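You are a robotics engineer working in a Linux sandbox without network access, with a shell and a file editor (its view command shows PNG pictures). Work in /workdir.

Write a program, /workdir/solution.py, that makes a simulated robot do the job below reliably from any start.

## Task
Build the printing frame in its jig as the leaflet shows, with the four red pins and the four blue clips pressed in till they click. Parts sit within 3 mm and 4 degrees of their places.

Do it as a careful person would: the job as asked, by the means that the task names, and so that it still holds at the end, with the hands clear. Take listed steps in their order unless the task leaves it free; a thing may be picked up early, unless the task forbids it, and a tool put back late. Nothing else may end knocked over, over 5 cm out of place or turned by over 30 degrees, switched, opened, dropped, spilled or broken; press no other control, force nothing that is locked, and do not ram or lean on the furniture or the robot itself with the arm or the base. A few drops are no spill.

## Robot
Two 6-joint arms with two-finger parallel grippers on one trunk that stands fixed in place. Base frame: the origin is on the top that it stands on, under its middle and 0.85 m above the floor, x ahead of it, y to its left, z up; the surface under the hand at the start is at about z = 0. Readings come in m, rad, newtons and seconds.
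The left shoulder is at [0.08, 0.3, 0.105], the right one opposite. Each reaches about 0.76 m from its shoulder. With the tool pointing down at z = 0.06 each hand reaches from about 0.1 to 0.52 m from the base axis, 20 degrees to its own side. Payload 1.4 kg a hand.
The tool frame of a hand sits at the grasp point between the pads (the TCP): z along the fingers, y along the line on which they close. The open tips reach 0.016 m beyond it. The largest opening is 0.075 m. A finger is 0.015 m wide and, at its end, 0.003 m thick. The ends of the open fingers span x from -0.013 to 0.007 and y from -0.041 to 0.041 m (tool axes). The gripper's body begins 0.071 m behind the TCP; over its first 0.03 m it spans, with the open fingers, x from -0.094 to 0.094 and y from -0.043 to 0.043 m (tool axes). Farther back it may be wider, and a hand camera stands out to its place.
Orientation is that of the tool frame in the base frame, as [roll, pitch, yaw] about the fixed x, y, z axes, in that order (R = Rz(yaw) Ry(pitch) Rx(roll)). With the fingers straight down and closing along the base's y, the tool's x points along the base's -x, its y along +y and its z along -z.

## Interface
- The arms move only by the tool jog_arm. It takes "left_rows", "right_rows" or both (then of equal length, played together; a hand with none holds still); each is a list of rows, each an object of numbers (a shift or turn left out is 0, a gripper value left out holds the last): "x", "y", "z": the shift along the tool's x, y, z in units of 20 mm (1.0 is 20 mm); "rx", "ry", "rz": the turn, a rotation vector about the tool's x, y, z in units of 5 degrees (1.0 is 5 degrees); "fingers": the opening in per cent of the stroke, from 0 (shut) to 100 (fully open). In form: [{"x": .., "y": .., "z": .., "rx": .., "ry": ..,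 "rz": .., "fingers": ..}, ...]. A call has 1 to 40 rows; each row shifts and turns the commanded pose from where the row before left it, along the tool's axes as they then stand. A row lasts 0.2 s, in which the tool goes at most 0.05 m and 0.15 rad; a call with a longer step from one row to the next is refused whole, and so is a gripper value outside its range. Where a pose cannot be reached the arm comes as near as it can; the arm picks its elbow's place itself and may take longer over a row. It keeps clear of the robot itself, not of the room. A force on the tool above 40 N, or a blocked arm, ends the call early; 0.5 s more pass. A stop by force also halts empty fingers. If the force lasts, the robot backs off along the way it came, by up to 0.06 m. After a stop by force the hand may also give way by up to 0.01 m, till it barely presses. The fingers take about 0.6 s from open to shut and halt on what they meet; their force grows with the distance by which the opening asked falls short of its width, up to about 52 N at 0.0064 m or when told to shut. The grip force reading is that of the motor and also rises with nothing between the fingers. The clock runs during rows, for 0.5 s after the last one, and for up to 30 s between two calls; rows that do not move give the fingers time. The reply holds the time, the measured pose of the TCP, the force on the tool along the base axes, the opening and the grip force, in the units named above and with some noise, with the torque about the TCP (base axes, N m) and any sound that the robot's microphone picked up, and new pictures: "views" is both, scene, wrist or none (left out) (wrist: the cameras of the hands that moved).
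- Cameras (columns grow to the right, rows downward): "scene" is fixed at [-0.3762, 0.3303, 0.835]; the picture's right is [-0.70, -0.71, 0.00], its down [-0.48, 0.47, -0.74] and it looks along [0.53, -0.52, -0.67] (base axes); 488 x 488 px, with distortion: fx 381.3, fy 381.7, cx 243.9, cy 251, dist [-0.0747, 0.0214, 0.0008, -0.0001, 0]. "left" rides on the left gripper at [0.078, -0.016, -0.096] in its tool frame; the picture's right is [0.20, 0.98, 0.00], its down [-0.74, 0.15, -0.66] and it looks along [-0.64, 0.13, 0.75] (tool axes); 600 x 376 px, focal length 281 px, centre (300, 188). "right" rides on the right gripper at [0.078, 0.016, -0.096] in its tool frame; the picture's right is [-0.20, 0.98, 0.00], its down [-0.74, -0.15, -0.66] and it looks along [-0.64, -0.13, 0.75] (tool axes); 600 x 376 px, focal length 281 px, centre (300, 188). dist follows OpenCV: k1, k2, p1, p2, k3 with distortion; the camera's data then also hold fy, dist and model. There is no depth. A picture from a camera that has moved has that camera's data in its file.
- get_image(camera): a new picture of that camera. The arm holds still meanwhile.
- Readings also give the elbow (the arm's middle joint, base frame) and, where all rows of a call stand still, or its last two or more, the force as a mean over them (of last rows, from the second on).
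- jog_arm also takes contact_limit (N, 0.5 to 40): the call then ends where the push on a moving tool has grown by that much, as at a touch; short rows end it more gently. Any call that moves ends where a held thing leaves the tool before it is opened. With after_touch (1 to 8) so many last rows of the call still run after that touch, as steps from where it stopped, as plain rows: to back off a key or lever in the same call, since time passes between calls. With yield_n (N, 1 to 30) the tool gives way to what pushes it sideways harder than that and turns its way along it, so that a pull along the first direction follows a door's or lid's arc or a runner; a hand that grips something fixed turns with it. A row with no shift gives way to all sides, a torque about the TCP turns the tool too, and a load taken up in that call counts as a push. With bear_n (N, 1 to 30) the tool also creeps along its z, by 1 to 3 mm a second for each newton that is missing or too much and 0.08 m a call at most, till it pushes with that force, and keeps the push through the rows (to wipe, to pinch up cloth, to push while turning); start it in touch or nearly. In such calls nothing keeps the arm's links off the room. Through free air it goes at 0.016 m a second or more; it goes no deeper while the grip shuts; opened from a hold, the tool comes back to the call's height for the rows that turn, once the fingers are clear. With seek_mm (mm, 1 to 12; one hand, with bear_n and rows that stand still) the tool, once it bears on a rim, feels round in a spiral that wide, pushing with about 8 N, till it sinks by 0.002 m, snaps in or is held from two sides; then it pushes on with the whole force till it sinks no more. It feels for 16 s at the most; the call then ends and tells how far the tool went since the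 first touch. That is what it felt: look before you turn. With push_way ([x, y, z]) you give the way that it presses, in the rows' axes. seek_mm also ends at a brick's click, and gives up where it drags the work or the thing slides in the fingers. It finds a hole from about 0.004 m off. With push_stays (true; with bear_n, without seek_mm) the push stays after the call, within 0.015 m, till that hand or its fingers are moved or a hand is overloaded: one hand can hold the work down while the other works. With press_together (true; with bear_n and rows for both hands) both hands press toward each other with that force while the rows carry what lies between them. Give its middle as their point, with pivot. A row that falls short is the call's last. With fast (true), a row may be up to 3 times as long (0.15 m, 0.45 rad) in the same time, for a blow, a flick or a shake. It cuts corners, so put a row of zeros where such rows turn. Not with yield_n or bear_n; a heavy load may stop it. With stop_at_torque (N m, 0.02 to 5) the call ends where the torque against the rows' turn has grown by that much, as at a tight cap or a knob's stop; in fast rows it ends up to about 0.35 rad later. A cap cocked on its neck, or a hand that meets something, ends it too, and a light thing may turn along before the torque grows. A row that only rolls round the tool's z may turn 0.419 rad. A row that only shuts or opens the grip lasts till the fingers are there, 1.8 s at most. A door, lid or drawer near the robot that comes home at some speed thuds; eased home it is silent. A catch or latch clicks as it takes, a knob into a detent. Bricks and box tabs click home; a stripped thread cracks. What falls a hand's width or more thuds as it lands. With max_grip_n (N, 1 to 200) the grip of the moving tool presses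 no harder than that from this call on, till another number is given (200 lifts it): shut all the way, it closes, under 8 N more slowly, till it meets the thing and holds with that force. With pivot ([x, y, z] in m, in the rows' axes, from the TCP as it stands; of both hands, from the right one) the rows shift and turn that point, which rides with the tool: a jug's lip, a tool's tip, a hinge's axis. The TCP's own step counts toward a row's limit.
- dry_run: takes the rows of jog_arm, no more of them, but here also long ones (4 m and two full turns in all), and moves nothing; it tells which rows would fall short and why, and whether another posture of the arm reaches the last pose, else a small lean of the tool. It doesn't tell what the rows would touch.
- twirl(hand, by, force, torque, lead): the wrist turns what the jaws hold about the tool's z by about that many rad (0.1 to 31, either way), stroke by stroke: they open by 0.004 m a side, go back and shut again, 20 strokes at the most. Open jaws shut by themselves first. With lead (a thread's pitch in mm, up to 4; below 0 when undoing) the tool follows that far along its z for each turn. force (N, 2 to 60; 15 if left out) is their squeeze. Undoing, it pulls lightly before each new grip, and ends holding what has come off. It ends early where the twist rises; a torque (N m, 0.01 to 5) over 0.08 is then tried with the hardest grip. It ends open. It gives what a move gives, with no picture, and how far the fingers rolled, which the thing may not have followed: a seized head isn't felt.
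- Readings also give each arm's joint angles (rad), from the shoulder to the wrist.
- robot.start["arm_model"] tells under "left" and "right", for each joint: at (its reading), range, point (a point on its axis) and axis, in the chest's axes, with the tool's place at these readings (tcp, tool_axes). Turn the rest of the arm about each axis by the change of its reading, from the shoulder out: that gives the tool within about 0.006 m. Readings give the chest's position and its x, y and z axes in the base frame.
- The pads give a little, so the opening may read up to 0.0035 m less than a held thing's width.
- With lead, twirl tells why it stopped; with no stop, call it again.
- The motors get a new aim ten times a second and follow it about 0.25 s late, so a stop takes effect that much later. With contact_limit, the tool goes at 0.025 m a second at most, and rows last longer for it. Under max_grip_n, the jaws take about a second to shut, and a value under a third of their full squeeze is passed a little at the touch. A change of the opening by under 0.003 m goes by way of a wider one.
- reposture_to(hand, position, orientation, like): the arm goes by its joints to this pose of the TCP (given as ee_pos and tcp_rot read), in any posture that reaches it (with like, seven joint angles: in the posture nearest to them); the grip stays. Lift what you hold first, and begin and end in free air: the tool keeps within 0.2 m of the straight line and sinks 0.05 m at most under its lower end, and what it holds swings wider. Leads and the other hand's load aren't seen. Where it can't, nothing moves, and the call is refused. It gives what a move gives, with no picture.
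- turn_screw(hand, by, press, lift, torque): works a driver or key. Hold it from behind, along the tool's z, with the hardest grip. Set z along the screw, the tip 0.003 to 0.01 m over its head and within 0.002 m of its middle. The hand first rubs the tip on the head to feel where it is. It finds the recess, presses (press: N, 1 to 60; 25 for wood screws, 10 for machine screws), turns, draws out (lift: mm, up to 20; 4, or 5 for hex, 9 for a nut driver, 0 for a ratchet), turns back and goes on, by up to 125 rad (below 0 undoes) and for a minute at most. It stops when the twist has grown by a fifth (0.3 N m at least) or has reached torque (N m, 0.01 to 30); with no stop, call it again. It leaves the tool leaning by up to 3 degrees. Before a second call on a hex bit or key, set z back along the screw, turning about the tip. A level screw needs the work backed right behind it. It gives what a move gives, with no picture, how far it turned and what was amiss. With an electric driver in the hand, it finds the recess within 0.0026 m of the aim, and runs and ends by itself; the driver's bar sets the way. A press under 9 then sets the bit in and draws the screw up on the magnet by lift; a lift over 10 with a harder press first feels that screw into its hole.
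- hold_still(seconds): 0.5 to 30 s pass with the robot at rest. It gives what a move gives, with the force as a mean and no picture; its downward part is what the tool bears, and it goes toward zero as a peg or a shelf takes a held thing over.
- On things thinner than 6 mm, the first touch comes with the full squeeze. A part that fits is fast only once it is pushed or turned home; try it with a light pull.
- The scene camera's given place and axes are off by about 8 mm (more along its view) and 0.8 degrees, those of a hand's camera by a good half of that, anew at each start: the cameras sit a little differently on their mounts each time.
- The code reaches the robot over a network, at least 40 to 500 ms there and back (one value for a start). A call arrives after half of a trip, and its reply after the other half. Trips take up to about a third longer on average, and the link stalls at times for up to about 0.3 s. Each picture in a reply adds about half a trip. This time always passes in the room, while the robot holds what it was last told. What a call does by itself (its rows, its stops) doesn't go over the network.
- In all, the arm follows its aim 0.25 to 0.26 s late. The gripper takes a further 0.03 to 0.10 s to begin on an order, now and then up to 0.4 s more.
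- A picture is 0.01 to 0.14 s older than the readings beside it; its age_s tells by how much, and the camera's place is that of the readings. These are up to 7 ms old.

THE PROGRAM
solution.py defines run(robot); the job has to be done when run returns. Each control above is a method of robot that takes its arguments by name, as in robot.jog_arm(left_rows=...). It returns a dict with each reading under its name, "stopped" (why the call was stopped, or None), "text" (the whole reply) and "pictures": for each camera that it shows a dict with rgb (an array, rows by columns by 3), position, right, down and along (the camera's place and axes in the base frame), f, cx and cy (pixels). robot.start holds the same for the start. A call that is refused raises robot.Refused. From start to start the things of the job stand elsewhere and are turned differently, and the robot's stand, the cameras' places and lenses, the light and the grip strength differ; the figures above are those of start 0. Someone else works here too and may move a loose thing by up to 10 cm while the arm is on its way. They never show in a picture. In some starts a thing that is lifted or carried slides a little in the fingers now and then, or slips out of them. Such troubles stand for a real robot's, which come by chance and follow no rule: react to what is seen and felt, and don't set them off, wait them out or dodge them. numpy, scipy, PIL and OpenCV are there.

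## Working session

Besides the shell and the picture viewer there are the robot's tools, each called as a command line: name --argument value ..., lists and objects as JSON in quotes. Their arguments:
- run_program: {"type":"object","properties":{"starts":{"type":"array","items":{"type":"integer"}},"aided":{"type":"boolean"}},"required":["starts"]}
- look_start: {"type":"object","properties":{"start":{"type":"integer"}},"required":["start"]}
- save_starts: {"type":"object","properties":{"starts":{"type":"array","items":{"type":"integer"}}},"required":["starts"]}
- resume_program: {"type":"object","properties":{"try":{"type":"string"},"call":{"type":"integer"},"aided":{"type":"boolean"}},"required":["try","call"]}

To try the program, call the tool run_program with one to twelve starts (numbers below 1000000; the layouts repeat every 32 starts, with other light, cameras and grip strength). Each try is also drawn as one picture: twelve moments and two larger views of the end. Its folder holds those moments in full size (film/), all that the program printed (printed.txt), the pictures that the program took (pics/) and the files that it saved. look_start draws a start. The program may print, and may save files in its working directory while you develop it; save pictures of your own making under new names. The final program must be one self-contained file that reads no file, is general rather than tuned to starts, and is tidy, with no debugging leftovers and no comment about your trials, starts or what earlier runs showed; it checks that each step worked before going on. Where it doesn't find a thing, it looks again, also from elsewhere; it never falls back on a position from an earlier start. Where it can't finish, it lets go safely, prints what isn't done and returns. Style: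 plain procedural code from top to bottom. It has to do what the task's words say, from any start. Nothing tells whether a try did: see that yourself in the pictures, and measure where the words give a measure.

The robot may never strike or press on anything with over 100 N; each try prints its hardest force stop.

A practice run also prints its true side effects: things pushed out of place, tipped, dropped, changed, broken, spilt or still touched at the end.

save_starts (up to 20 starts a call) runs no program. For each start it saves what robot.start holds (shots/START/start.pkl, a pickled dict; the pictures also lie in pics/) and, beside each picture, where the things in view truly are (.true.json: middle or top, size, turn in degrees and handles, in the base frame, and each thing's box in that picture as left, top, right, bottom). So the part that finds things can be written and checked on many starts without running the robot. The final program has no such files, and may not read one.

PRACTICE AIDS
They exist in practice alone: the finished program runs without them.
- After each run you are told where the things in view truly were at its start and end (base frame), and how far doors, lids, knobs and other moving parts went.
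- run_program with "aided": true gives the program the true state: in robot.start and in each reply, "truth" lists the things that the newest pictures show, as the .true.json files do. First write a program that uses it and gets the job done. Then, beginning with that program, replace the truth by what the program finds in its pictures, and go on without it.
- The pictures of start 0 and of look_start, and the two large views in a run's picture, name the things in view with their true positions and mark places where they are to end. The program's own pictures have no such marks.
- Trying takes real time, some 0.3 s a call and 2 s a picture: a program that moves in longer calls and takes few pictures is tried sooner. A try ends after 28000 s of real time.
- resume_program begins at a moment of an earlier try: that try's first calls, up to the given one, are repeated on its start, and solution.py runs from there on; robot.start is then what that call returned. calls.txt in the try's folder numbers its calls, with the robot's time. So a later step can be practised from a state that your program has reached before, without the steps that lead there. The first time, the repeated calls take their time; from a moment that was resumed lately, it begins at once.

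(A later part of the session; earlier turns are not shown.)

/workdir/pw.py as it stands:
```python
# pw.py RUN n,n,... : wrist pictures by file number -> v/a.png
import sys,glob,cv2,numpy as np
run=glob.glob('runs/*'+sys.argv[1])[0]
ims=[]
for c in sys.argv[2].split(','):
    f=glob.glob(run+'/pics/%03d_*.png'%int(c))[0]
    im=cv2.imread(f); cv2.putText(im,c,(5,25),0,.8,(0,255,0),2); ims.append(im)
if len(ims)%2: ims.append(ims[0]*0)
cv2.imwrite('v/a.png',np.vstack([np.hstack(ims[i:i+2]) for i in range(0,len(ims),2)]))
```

```bash
cd /workdir; ls runs/037_start269/pics | grep left.png | tr '\n' ' '; python3 pw.py 037_start269 339,349,363,370,385,394,407,420; cat src/10_shapes.py
```

```text
000_left.png 059_left.png 062_left.png 064_left.png 067_left.png 068_left.png 069_left.png 071_left.png 072_left.png 073_left.png 076_left.png 077_left.png 079_left.png 080_left.png 083_left.png 084_left.png 091_left.png 101_left.png 116_left.png 130_left.png 138_left.png 147_left.png 166_left.png 167_left.png 295_left.png 302_left.png 304_left.png 305_left.png 314_left.png 317_left.png 319_left.png 320_left.png 339_left.png 349_left.png 350_left.png 351_left.png 363_left.png 370_left.png 372_left.png 385_left.png 394_left.png 407_left.png 420_left.png 427_left.png 436_left.png 453_left.png 454_left.png 470_left.png 472_left.png 489_left.png 490_left.png 500_left.png 508_left.png 523_left.png 532_left.png 533_left.png # ---------------------------------------------------------------- shapes

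def box(x0, x1, y0, y1, z0, z1):
    return np.sort(np.array([(x0, y0, z0), (x1, y1, z1)], float), axis=0) * MM


def box_corners(block):
    return np.array(list(itertools.product(*block.T)))


def lathe(x, y, profile, sides=36):
    """Points of an upright round body, from (height, radius) pairs."""
    angles = np.arange(sides) * 2 * np.pi / sides
    return np.array([(x + r * np.cos(a), y + r * np.sin(a), z)
                     for z, r in profile for a in angles]) * MM


def walls_of(points):
    """The planes that bound a convex body, as rows (normal, offset)."""
    return np.unique(ConvexHull(points).equations.round(6), axis=0)


def within(points, blocks):
    return np.any([((points > b[0]) & (points < b[1])).all(1) for b in blocks], axis=0)


def face_rims(blocks, pitch):
    """Samples on the rims of the open faces of joined boxes: point, way into the face, normal."""
    axes, samples, hair = np.eye(3), [], 0.1 * MM
    for block, (up, across, along), top, side in itertools.product(
            blocks, itertools.permutations(range(3)), (0, 1), (0, 1)):
        count = max(1, round((block[1, along] - block[0, along]) / pitch))
        points = np.zeros((count, 3))
        points[:, up], points[:, across] = block[top, up], block[side, across]
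        points[:, along] = np.linspace(block[0, along], block[1, along], 2 * count + 1)[1::2]
        normal, inward = axes[up] * (2 * top - 1), axes[across] * (1 - 2 * side)
        covered = within(points + hair * (normal + inward), blocks)
        goes_on = within(points - hair * (normal + inward), blocks)
        walled = within(points + hair * (normal - inward), blocks)
        samples += [(p, inward, normal) for p in points[~covered & (walled | ~goes_on)]]
    return samples


def hole_rim(x, y, z, radius, up, count=20):
    ways = lathe(0, 0, [(0, 1)], count) / MM
    return [((np.array([x, y, z]) + radius * way) * MM, way, np.array([0, 0, up])) for way in ways]


def make_shape(key, blocks=(), rims=(), dots=(), rounds=(), bodies=()):
    """key weighs red, green and blue so that the part's faces outshine what is round them.
    dots are the rims of small spots of another colour, rounds are bodies that are known by their outline."""
    bodies = [box_corners(b) for b in blocks] + list(bodies)
    corners, rims = np.vstack(bodies), np.array([*rims, *dots]).reshape(-1, 3, 3)
    shape = SimpleNamespace(key=key, rims=rims, is_dot=np.arange(len(rims))[::-1] < len(dots), rounds=rounds,
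                            bodies=bodies, solids=[walls_of(body) for body in bodies], corners=corners,
                            skin=np.vstack([corners, rims[::5, 0]]), middle=(corners.min(0) + corners.max(0)) / 2,
                            size=length(np.ptp(corners, axis=0)) / 2)
    shape.pieces = [(shape, np.eye(4))]
    return shape


PLATE, STOP_TOP, BAR_HEIGHT, LAP, REBATE_FLOOR, PEG_TOP = 16, 25, 24, 12, 20, 33
PEGS = [(x, 3.3) for x in (-68, -32, 32, 68)]
PIN_SHAFT = [(0, 2.1), (4, 3.9), (22, 3.9)]
PIN_HEAD = [(22, 8.2), (23, 8.9), (32, 8.9), (33, 8.2)]
SIGNS = list(itertools.product((1, -1), repeat=2))


def jig_shape():
    stops, rims = [], []
    for sx, sy in SIGNS:
        for (x0, x1, y0, y1), ramp_side in (((133.5, 141, 71.5, 111), (sx, 0, 0)),
                                            ((90, 131, 103.5, 111), (0, sy, 0)),
                                            ((65.5, 94, 58.5, 66.5), (0, -sy, 0))):
            stops.append(box(sx * x0, sx * x1, sy * y0, sy * y1, PLATE, STOP_TOP))
            rims += [r for r in face_rims(stops[-1:], 3 * MM)
                     if r[2][2] > 0 and r[1] @ ramp_side < 0.5]
    return make_shape((1, 1, 1), stops + [box(-145, 145, -115, 115, 0, PLATE)], rims)


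def plate_shape():
    blocks = [box(-145, 145, -115, 115, 0, PLATE)]
    return make_shape((2, -1, -1), blocks, face_rims(blocks, 8 * MM))


def rack_shape():
    blocks = [box(-100, 100, -15, 15, 0, 24)]
    holes = [rim for x in (-75, -25, 25, 75) for rim in hole_rim(x, 0, 24, 4.4, 1, 12)]
    return make_shape((1, 0, -1), blocks, face_rims(blocks, 4 * MM) + holes)


def long_bar_shape():
    blocks = [box(-130, 130, -15, 15, 0, LAP), box(-99.4, 99.4, -15, 15, LAP, REBATE_FLOOR),
              box(-99.4, 99.4, -15, 8.8, REBATE_FLOOR, BAR_HEIGHT)]
    rims = face_rims(blocks, 3 * MM)
    for x in (-115, 115):
        rims += hole_rim(x, 0, LAP, 4.5, 1) + hole_rim(x, 0, 0, 4.5, -1)
    return make_shape((1, 0, -1), blocks, rims, [rim for x, y in PEGS for rim in hole_rim(x, y, PEG_TOP, 1.8, 1, 12)],
                      bodies=[lathe(x, y, [(BAR_HEIGHT, 2.8), (PEG_TOP, 1.6)], 6) for x, y in PEGS])


def short_bar_shape():
    blocks = [box(-69.4, 69.4, -15, 15, 0, REBATE_FLOOR), box(-69.4, 69.4, -15, 8.8, REBATE_FLOOR, BAR_HEIGHT),
              box(69.4, 100, -15, 15, LAP, BAR_HEIGHT), box(-69.4, -100, -15, 15, LAP, BAR_HEIGHT)]
    rims = face_rims(blocks, 3 * MM)
    for x in (-85, 85):
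        rims += hole_rim(x, 0, BAR_HEIGHT, 4.5, 1) + hole_rim(x, 0, LAP, 4.5, -1)
    return make_shape((1, 0, -1), blocks, rims)


def mesh_shape():
    rim = [box(-97.6, 97.6, 60.8 * s, 74.6 * s, 0, 3.4) for s in (1, -1)]
    rim += [box(90.8 * s, 104.6 * s, -67.6, 67.6, 0, 3.4) for s in (1, -1)]
    rim += [box(90.8 * s, 102.4 * s, -29.5, 29.5, 3.4, 14.2) for s in (1, -1)]
    return make_shape((0, 0, 1), rim + [box(-90.8, 90.8, -60.8, 60.8, 0.5, 1)], face_rims(rim, 4 * MM))


def clip_shape():
    """Its rounded edges make it look a little smaller than 60 x 22 x 10 mm."""
    blocks = [box(-29.83, 29.83, -10.83, 10.83, 0.17, 9.83)]
    rims = face_rims(blocks, 2 * MM)
    for x in (-18, 18):
        rims += hole_rim(x, 0, 9.83, 3.5, 1) + hole_rim(x, 0, 0.17, 3.5, -1)
    return make_shape((-1, 0, 1), blocks, rims)


def pin_shape():
    top = [(point, -outward, up) for point, outward, up in hole_rim(0, 0, 32.6, 8.55, 1, 24)]
    return make_shape((1, -1, 0), rims=top, rounds=[lathe(0, 0, PIN_SHAFT), lathe(0, 0, PIN_HEAD)],
                      bodies=[lathe(0, 0, PIN_SHAFT, 12), lathe(0, 0, PIN_HEAD, 18)])


SHAPES = {"jig": jig_shape(), "plate": plate_shape(), "pin rack": rack_shape(),
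          "long bar": long_bar_shape(), "short bar": short_bar_shape(), "mesh": mesh_shape(),
          "clip": clip_shape(), "pin": pin_shape()}
BOARD = 8 * MM


def places(turns, spots):
    return [flat_pose(0, 0, PLATE * MM, turn * DEG) @ pose(np.multiply(spot, MM)) for turn in turns for spot in spots]


# Where the parts belong, in the jig's axes and in the leaflet's order. Once pinned, the frame is one body.
PLACES = {"long bar": places((0, 180), [(0, -85, 0)]),
          "short bar": places((90, 270), [(0, -115, 0)]),
          "pin": places((0, 180), [(-115, -85, 2), (115, -85, 2)]),
          "mesh": places([0], [(0, 0, REBATE_FLOOR)]),
          "clip": places((0, 180), [(x, -85 + PEGS[0][1], BAR_HEIGHT) for x in (-50, 50)])}
IN_FRAME = ("long bar", "short bar", "pin")
SHAPES["frame"] = SimpleNamespace(pieces=[(SHAPES[kind], place) for kind in IN_FRAME for place in PLACES[kind]])

# Colours as hue, the hue's leeway, least and most saturation, and the chroma that counts in full.
BROWN, WOOD, GREEN = (10, 22, 0.13, 0.6, 8), (36, 11, 0.3, 0.8, 30), (125, 55, 0.05, 0.3, 4)
BLUE, RED, YELLOW = (223, 13, 0.35, 1.1, 140), (0, 13, 0.45, 1.1, 130), (50, 9, 0.5, 1.1, 60)


def kind_facts(count, colour, patch, levels, leaning):
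    """How many there are, the patch that they show from above and how high over the ground,
    and how far they may lean about x and y."""
    return SimpleNamespace(count=count, colour=colour, patch=np.array(patch) * MM, levels=np.array(levels) * MM,
                           doubt=np.r_[6 * MM, 6 * MM, 5 * MM, leaning, 0.1])


KINDS = {"long bar": kind_facts(2, WOOD, (260, 30), [20], (0.15, 0.03)),
         "pin rack": kind_facts(1, WOOD, (200, 30), [24], (0.002, 0.002)),
         "short bar": kind_facts(2, WOOD, (200, 30), [22], (0.15, 0.03)),
         "pin": kind_facts(4, RED, (18, 18), [29, 9], (0.2, 0.2)),
         "mesh": kind_facts(1, YELLOW, (182, 122), [4], (0.03, 0.03)),
         "clip": kind_facts(4, BLUE, (60, 22), [9], (0.2, 0.12))}


def new_part(kind, frame):
    """seat is the place in the frame that the part has been put in, if any; home tells that it is done."""
    return SimpleNamespace(kind=kind, shape=SHAPES[kind], pose=frame, seat=None, home=False, failures=0)


def middle(part):
    return placed(part.pose, part.shape.middle)
```

View /workdir/v/a.png

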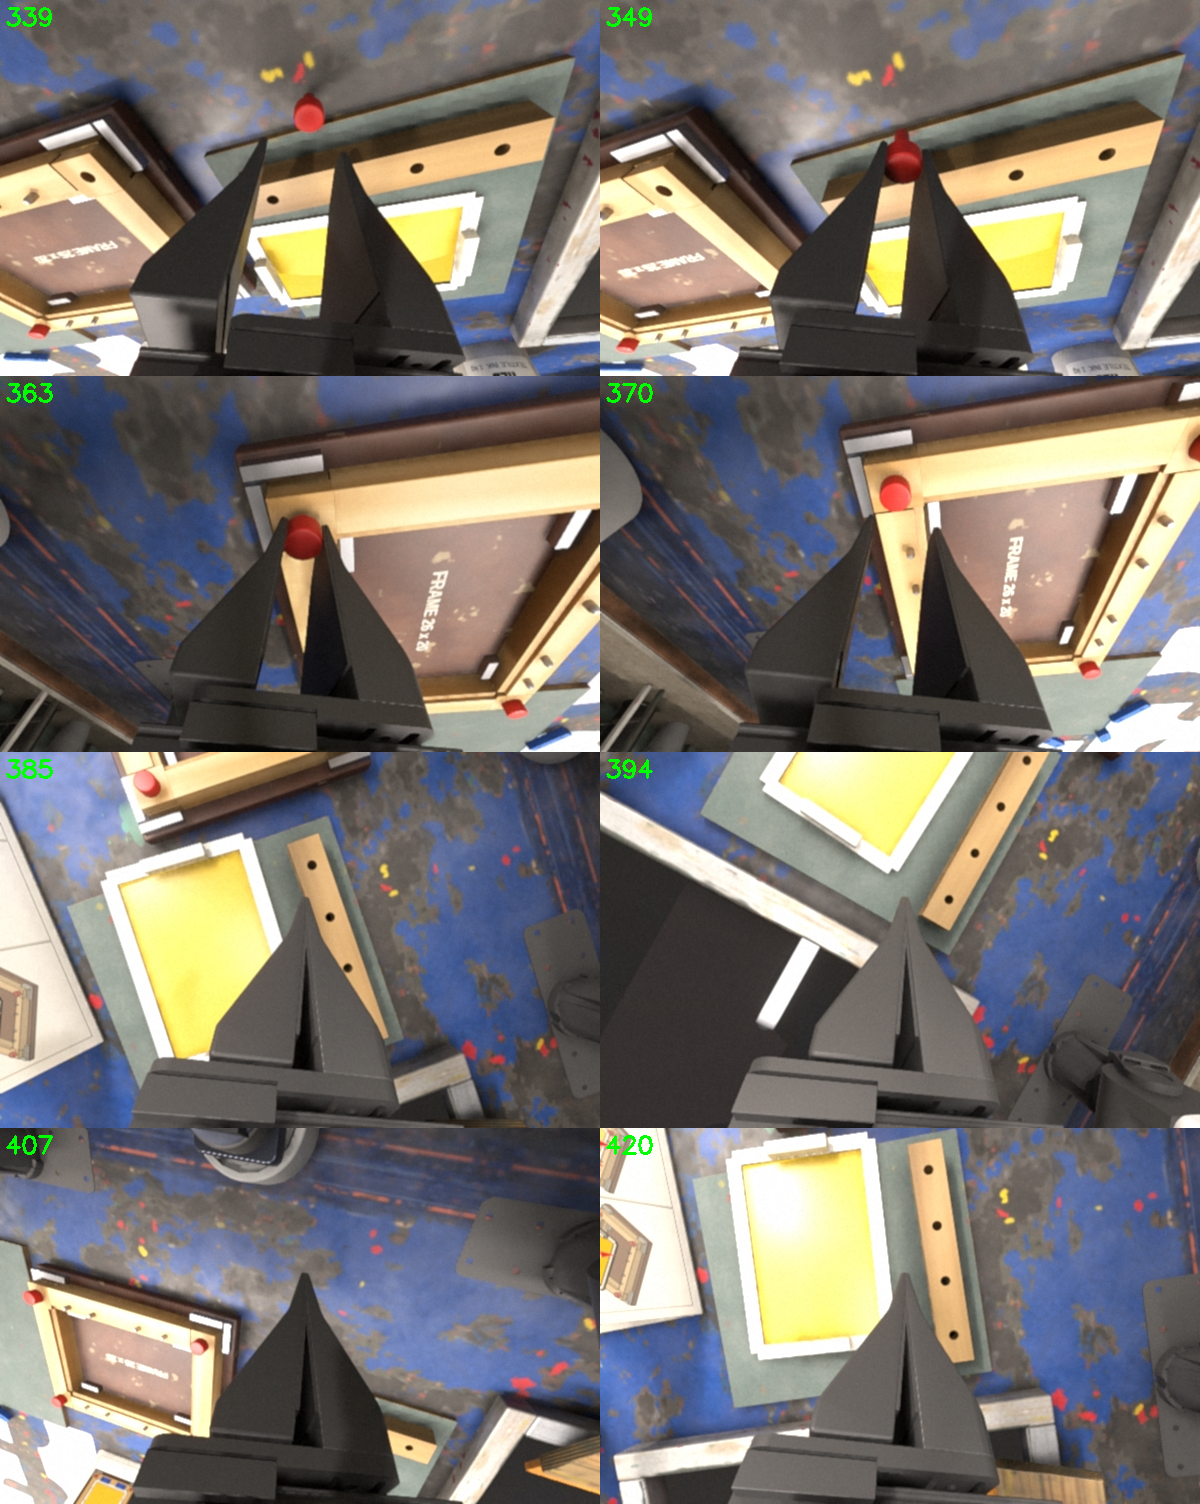

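```bash
cd /workdir; cat src/35_looking.py; cat src/30_edges.py
```

```text
# ---------------------------------------------------------------- looking

def camera_on(arm, errors):
    return nudged(arm.mount, errors[MOUNT])


def aim_view(arm, view):
    """Gives a view the poses that follow from the arm's calibration as it now stands."""
    view.tool = true_tool(arm, arm.errors, view.readings, view.way)
    view.camera = view.tool @ camera_on(arm, arm.errors)
    return view


def developed(view):
    """Marks where a view shows the hand, and smooths the picture and takes out its colour cast, as the hand is grey."""
    view.unblocked = unblocked(view)
    grey = np.median(view.rgb[cv2.erode(1 - view.unblocked, np.ones((41, 41))) > 0] + 3.0, axis=0)
    view.rgb = cv2.convertScaleAbs(cv2.GaussianBlur(view.rgb * np.clip(grey.mean() / grey, 0.85, 1.15), (0, 0), 0.6))
    return view


def look(arm):
    """The picture that came with the last move, or else a new one."""
    if arm.picture is None:
        send(arm, [], picture=True)
    picture, arm.picture = arm.picture, None
    hand = [walls_of(points) for points in finger_parts(arm.gap) + [box_corners(HAND_BODY[0])]]
    return developed(aim_view(arm, SimpleNamespace(
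        rgb=picture["rgb"], focal=picture["f"], centre=np.array([picture["cx"], picture["cy"]]) - 0.5,
        slack=1.5, side=arm.side, readings=arm.readings, way=arm.way, hand=hand)))


def viewpoints(arm, target, distances, above_centre=0.3):
    """Reachable tool poses that show the target above the fingers, their angles and the sight's slant."""
    slants = [(0, 0)] + [(slant * DEG, side) for slant in (15, 30, 45, 58) for side in np.arange(12) * np.pi / 6]
    grid = np.array([(*s, spin, d) for s in slants for spin in np.arange(18) * np.pi / 9 for d in distances])
    slant, side, spin, distance = grid.T
    sight = Rotation.from_euler("ZYZ", np.c_[side, np.pi - slant, spin])
    cameras = np.tile(np.eye(4), (len(grid), 1, 1))
    cameras[:, :3, :3] = (sight * Rotation.from_rotvec((-above_centre, 0, 0))).as_matrix()
    cameras[:, :3, 3] = target - sight.apply((0, 0, 1)) * distance[:, None]
    tools = cameras @ inverse(camera_on(arm, arm.errors))
    angles = angles_for(arm, tools)
    good = (joint_room(arm, angles) > 0.06) & (np.abs(angles[:, 4] - np.pi / 2) < 0.8) & (tools[:, 2, 2] < -0.4)
    good[good] = clash(np.maximum(widened(arm.walls, 25), CLEAR_HEIGHT), tools[good], bulk(arm)) < 0
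    good &= body_room(arm, angles) > 25 * MM
    if not good.any():
        raise Stuck(f"the {arm.name} arm has no place to look from")
    return tools[good], angles[good], slant[good]


def sight_worth(cameras, points):
    """How well each camera pose shows each point past the shut fingers: 1 from straight above and near."""
    rays = points - cameras[..., None, :3, 3]
    across, down, depth = np.moveaxis(rays @ cameras[..., :3, :3], -1, 0)
    across, down = np.abs(across) / np.maximum(depth, 0.01), down / np.maximum(depth, 0.01)
    shown = (across < 1) & (np.abs(down) < 0.6) & (across > 0.62 * down + 0.17)
    return shown * (rays[..., 2] / length(rays)) ** 2 * np.minimum(1, 0.3 / length(rays)) ** 2


def look_at(arm, target, distance, avoid=()):
    """Looks at a point from as steeply above as the arm can, and from elsewhere than the views to avoid."""
    tools, angles, slant = viewpoints(arm, target, distance * np.array([0.75, 1, 1.2, 1.5, 2]))
    eyes = (tools @ camera_on(arm, arm.errors))[:, :3, 3]
    cost = slant + 2 * np.abs(np.log(length(eyes - target) / distance)) + 0.1 * length(angles - angles_of(arm))
    for view in avoid:
        cost += 1.5 * np.exp(-(length(eyes - view.camera[:3, 3]) / (0.4 * distance)) ** 2)
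    travel(arm, tools[cost.argmin()], opening=0 if arm.load is None else None, picture=True)
    return look(arm)


# ---------------------------------------------------------------- calibration on the jig

def camera_slopes(arm, view):
    """How the view's camera moves, in its own axes, for one spread of each error."""
    def camera(errors):
        return true_tool(arm, errors, view.readings, view.way) @ camera_on(arm, errors)
    here = camera(arm.errors)
    return np.array([between(here, camera(arm.errors + step)) for step in np.diag(ERROR_SPREAD) * 0.01]).T / 0.01


def carried_over(frame):
    """Turns a small step in the axes of a pose's parent into the same step in the pose's axes."""
    back = frame[:3, :3].T
    return np.block([[back, back @ np.cross(frame[:3, 3], np.eye(3))], [np.zeros((3, 3)), back]])


def adjust(arm, sightings, jig, jig_doubt):
    """Fits the arm's errors, and the jig's place on the table, to all the arm's sightings of the jig."""
    noise = np.diag(np.array([0.3, 0.3, 0.3, 1.2, 1.2, 1.2]) ** 2) * 1e-6
    for _ in range(3):
        information = np.eye(33)
        pull = np.r_[(USUAL_ERRORS - arm.errors) / ERROR_SPREAD, 0, 0, 0]
        for view, seen, certainty in sightings:
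            expected = inverse(aim_view(arm, view).camera) @ jig.pose
            carry = carried_over(expected)
            slope = np.c_[-carry @ camera_slopes(arm, view), np.eye(6)[:, [0, 1, 5]] * jig_doubt]
            weight = np.linalg.inv(np.linalg.inv(certainty / 4 + np.eye(6)) + carry @ noise @ carry.T)
            misfit = between(expected, seen)
            if len(sightings) > 3:
                weight /= 1 + misfit @ weight @ misfit / 40
            information += slope.T @ weight @ slope
            pull += slope.T @ weight @ misfit
        step = np.linalg.solve(information, pull)
        arm.errors = arm.errors + step[:30] * ERROR_SPREAD
        jig.pose = nudged(jig.pose, np.eye(6)[:, [0, 1, 5]] @ (step[30:] * jig_doubt))


def plate_guesses(views, count):
    area = np.array([(0.02, -0.65), (0.62, 0.35)])
    found = patches_like(from_above(views, BROWN, PLATE * MM, area), area, (0.29, 0.23), 12 * MM, count)
    return [flat_pose(x, y, 0, yaw) for score, x, y, yaw in found if score > 0.2]


def sight_jig(view, guess):
    """The jig's pose in a view of an arm that may still be far off, or None."""
    doubt, best = np.array([0.015, 0.015, 0.015, 0.06, 0.06, 0.08]), None
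    starts = [guess] + [nudged(g, (0, 0, 0, 0, 0, np.pi * (g[:3, 0] @ guess[:3, 0] < 0))) for g in plate_guesses([view], 1)]
    for start, reach in itertools.product(starts, (0, 12, 30)):
        rough = fit(SHAPES["plate"], [view], start, doubt, reach).pose if reach else start
        seen = fit(SHAPES["jig"], [view], rough, doubt, 8)
        if best is None or seen.hits > best.hits:
            best = seen
        if best.quality > 0.8:
            break
    return best if best.quality > 0.6 and best.hits > 90 else None


def find_jig(job, arm):
    views = []
    for x, y in 2 * [(0.3, -0.17), (0.3, -0.3), (0.3, -0.05)]:
        views.append(look_at(arm, np.array([x, y, 0]), 0.33, views))
        for guess in plate_guesses(views, 2):
            seen = sight_jig(views[-1], guess)
            if seen:
                job.jig = job.work = new_part("jig", flat_pose(*seen.pose[:2, 3], 0, yaw_of(seen.pose)))
                return
    raise Stuck("the jig was not found")


def calibrate(job, arm, jig_doubt):
    """Looks at the jig from postures that differ as much as can be, and fits the arm's errors to what it sees."""
    sightings, postures = [], [angles_of(arm)]
    stops = np.array([body.mean(0) for body in SHAPES["jig"].bodies[:-1]])
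    for _ in range(16):
        tools, angles, slant = viewpoints(arm, job.jig.pose[:3, 3], (0.24, 0.28, 0.32, 0.37), 0.25)
        shown = (sight_worth(tools @ camera_on(arm, arm.errors), placed(job.jig.pose, stops)) > 0).sum(1)
        fresh = np.min([length((angles - posture) * (1, 1, 1, 2, 2, 0.7)) for posture in postures], 0)
        best = np.argmax(fresh - 0.4 * np.clip(9 - shown, 0, None) - 3 * np.clip(slant - 46 * DEG, 0, None))
        postures.append(angles[best])
        travel(arm, tools[best], opening=0, picture=True)
        view = look(arm)
        seen = sight_jig(view, job.jig.pose)
        if seen:
            sightings.append((view, inverse(view.camera) @ seen.pose, seen.information))
            adjust(arm, sightings, job.jig, jig_doubt)
        if len(sightings) == 8:
            return [aim_view(arm, view) for view, _, _ in sightings]
    raise Stuck(f"the {arm.name} arm could not be calibrated on the jig")
# ---------------------------------------------------------------- fitting shapes to pictures

def project(view, points):
    """Pixel (as an array index) and depth of points in the base frame."""
    local = (points - view.camera[:3, 3]) @ view.camera[:3, :3]
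    depth = np.maximum(local[..., 2], 1e-3)
    return local[..., :2] / depth[..., None] * view.focal + view.centre, depth


def in_picture(view, pixels, border):
    size = np.array(view.rgb.shape[1::-1])
    return ((pixels > border) & (pixels < size - 1 - border)).all(-1)


def sample(image, pixels):
    grid = pixels.astype(np.float32)
    return np.float32(cv2.remap(image, grid[..., 0], grid[..., 1], cv2.INTER_LINEAR, borderMode=cv2.BORDER_REPLICATE))


def hidden(eye, points, frame, solids, grow):
    """Which points lie behind one of the convex solids, each grown by so much."""
    back = inverse(frame)
    eye, rays = placed(back, eye), placed(back, points) - placed(back, eye)
    result = np.zeros(len(points), bool)
    for walls in solids:
        slope = rays @ walls[:, :3].T + 1e-12
        reach = (grow - walls[:, 3] - walls[:, :3] @ eye) / slope
        enter = np.where(slope < 0, reach, 0).max(1)
        result |= enter < np.where(slope > 0, reach, 1).min(1)
    return result


def round_outline(view, frame, body):
    """Points on a round body's outline, with the outline's direction, in the body's frame."""
    pixels, _ = project(view, placed(frame, body))
    ring = cv2.convexHull(pixels.astype(np.float32), returnPoints=False)[:, 0]
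    loop = np.r_[ring, ring[0]]
    way = np.r_[0, np.cumsum(length(np.diff(pixels[loop], axis=0)))]
    marks = np.linspace(0, way[-1], int(np.clip(way[-1] / 3, 10, 60)), endpoint=False)
    points, ahead, behind = (np.column_stack([np.interp(marks + lead, way, c, period=way[-1]) for c in body[loop].T])
                             for lead in (0, 0.7, -0.7))
    return points, ahead - behind, body.mean(0) - points


def visible_edges(view, shape, frame, others):
    """Edge samples that the view should show: points in the part's frame, normals in the picture,
    the change of colour that is expected along these, and whether they run across the part.

    On the outline that change is toward the part's own colour; within it, upper faces are the brighter ones.
    """
    eye = view.camera[:3, 3]
    points, inward, normals = shape.rims.transpose(1, 0, 2)
    sight, along = placed(inverse(frame), eye) - points, np.cross(normals, inward)
    facing = ((normals * sight).sum(1) > 0.12 * length(sight)) & ~(shape.is_dot & (length(sight) > 0.2))
    groups = [[values[facing] for values in (points, along, inward, normals @ frame[2, :3] > 0.6,
                                             shape.is_dot, shape.is_dot | (np.abs(along[:, 0]) < 0.999))]]
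    for number, body in enumerate(shape.rounds):
        points, along, inward = round_outline(view, frame, body)
        groups.append([points, along, inward, *(np.full(len(points), flag) for flag in (False, False, number > 0))])
    points, along, inward, upward, is_dot, across = (np.concatenate(values) for values in zip(*groups))
    world = placed(frame, points)
    pixels, depth = project(view, world)
    along, inward = (project(view, placed(frame, points + w / (length(w)[:, None] + 1e-12) * 1e-4))[0] - pixels
                     for w in (along, inward))
    normals = along[:, ::-1] * (1, -1) / (length(along)[:, None] + 1e-12)
    normals *= np.sign((normals * inward).sum(1))[:, None]
    seen = in_picture(view, pixels, 3) & (depth > 0.03)
    seen[seen] = ~hidden(eye, world[seen], frame, shape.solids, -0.1 * MM)
    seen[seen] = ~hidden(eye, world[seen], view.tool, view.hand, 1.2 * MM)
    near = [other for other in others if length(middle(other) - frame[:3, 3]) < other.shape.size + shape.size + 0.05]
    for other in near:
        seen[seen] = ~hidden(eye, world[seen], other.pose, other.shape.solids, -0.1 * MM)
    beyond = placed(view.camera, np.c_[(pixels - normals - view.centre) / view.focal, np.ones(len(points))])[seen]
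    inner = np.zeros(len(points), bool)
    for other_pose, solids in [(frame, shape.solids)] + [(o.pose, o.shape.solids) for o in near if o.shape.key == shape.key]:
        inner[seen] |= hidden(eye, beyond, other_pose, solids, 0)
    used = seen & (~inner | upward)
    keys = np.where((inner & ~is_dot)[used, None], (1, 1, 1), shape.key)
    return points[used], normals[used], keys / length(keys)[:, None], across[used]


def edges_of_pieces(view, shape, frame, others):
    """The visible edges of all of a shape's pieces, in the shape's frame."""
    pieces, edges = [SimpleNamespace(shape=piece, pose=frame @ offset) for piece, offset in shape.pieces], []
    for piece, (_, offset) in zip(pieces, shape.pieces):
        points, *rest = visible_edges(view, piece.shape, piece.pose, [*(p for p in pieces if p is not piece), *others])
        edges.append((placed(offset, points), *rest))
    return [np.concatenate(values) for values in zip(*edges)]


def find_edges(view, pixels, normals, keys, reach):
    """How far along each normal the nearest strong change of the expected kind lies, in pixels,
    its trust (0 to 1), and how much of it is a rise in brightness (-1 to 1)."""
    steps = np.arange(-np.ceil(reach) - 1.5, np.ceil(reach) + 1.6, 0.5)
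    line = pixels[:, None] + normals[:, None] * steps[:, None]
    side = normals[:, None, ::-1] * (1, -1)
    profile = sum(sample(view.rgb, line + s * side) for s in (-1.2, 0, 1.2)) / 3
    change, steps = (profile[:, 4:] - profile[:, :-4]) / 2, steps[2:-2]
    rise, wanted = length(change), np.einsum("nsc,nc->ns", change, keys)
    shade = np.sqrt(np.clip(160 / (profile[:, 2:-2].max(2) + 1), 1, 3))
    worth = np.minimum(rise, 5 * wanted) * shade
    peak = (rise[:, 1:-1] >= rise[:, :-2]) & (rise[:, 1:-1] > rise[:, 2:])
    score = np.where(peak, np.sqrt(np.clip(worth[:, 1:-1], 0, 40)), 0) * np.exp(-(steps[1:-1] / reach) ** 2)
    rows, best = np.arange(len(rise)), score.argmax(1) + 1
    before, top, after = (rise[rows, best + k] for k in (-1, 0, 1))
    fine = np.clip((after - before) / np.maximum(2 * top - before - after, 1e-3) / 2, -0.5, 0.5)
    trust = np.clip((worth[rows, best] - 3) / 7, 0, 1) * (score.max(1) > 0)
    return steps[best] + 0.5 * fine, trust, change[rows, best].mean(1) * 3 ** 0.5 / (top + 1e-3)


def edge_terms(view, frame, edges, shift, reach):
    """Misfit of each edge sample, its trust, and its slopes: for a step of the part, glare, a shift of the picture."""
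    points, normals, keys, _ = edges
    pixels, depth = project(view, placed(frame, points))
    misfit, trust, brighter = find_edges(view, pixels + shift, normals, keys, reach)
    lean = -(normals * (pixels - view.centre)).sum(1)
    pull = np.c_[normals * view.focal, lean] / depth[:, None] @ view.camera[:3, :3].T @ frame[:3, :3]
    return misfit + normals @ shift, trust, np.c_[pull, np.cross(points, pull), -brighter], normals


def fit(shape, views, guess, doubt, reach=8, others=()):
    """Fits a shape's edges to the views. doubt is the spread round the guess, in the shape's axes or as columns.

    The result has the pose, its information matrix, the number of edge samples that were found
    where they belong (hits) and their share of those that should show, along and across (quality). Several views may
    each be shifted by their slack, as the camera's pose is not known exactly.
    """
    frame, step = guess, np.zeros(7 + 2 * len(views))
    slacks = [view.slack if len(views) > 1 else 0.001 for view in views]
    prior = np.diag(1 / np.r_[np.ones(6), 0.3, np.repeat(slacks, 2)] ** 2)
    prior[:6, :6] = np.linalg.inv(doubt @ doubt.T if doubt.ndim == 2 else np.diag(doubt ** 2))
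    for turn, width in enumerate(np.r_[np.geomspace(max(reach, 2), 2, 5), 2, 2]):
        if turn % 2 == 0:
            edges = [edges_of_pieces(view, shape, frame, others) for view in views]
        terms = []
        for k, view in enumerate(views):
            if len(edges[k][0]):
                misfit, trust, slope, normals = edge_terms(view, frame, edges[k], step[7 + 2 * k:9 + 2 * k], width)
                terms.append((misfit, trust, np.c_[slope, np.kron(np.eye(len(views))[k], normals)]))
        if not terms:
            return SimpleNamespace(pose=guess, information=np.zeros((6, 6)), hits=0, quality=0.0)
        misfit, trust, slope = (np.concatenate(t) for t in zip(*terms))
        step[:6] = 0
        pull = prior[:, :6] @ between(frame, guess)
        for scale in width * np.array([0.8, 0.5, 0.3, 0.25]):
            weight = trust / (1 + ((misfit - slope @ step) / scale) ** 2) ** 2 / (0.5 * width) ** 2
            information = slope.T @ (slope * weight[:, None])
            step = np.linalg.solve(information + prior, slope.T @ (weight * misfit) + pull)
        frame = nudged(frame, step)
    hit, across = trust * (np.abs(misfit - slope @ step) < 0.9), np.concatenate([e[3] for e in edges])
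    quality = np.sqrt(np.prod([(hit[group].sum() + 3 * hit.mean()) / (group.sum() + 3) for group in (across, ~across)]))
    shared = information[:6, 6:] @ np.linalg.solve((information + prior)[6:, 6:], information[6:, :6])
    return SimpleNamespace(pose=frame, information=information[:6, :6] - shared, hits=hit.sum(), quality=quality)
```

```bash
cd /workdir; python3 pw.py 037_start269 071,072,073,076,077,079,080,083,084,091; cat runs/037_start269/pics/385_left.json; grep -l "find_parts" t*.py
```

```text
{"position": [0.3126, 0.1084, 0.2879], "right": [-0.9186, 0.395, 0.0147], "down": [0.3948, 0.9153, 0.0799], "along": [0.0181, 0.0793, -0.9967], "f": 280.9, "cx": 300.0, "cy": 188.0, "age_s": 0.102}t16.py
t21.py
t4.py
t44.py
t5.py
```

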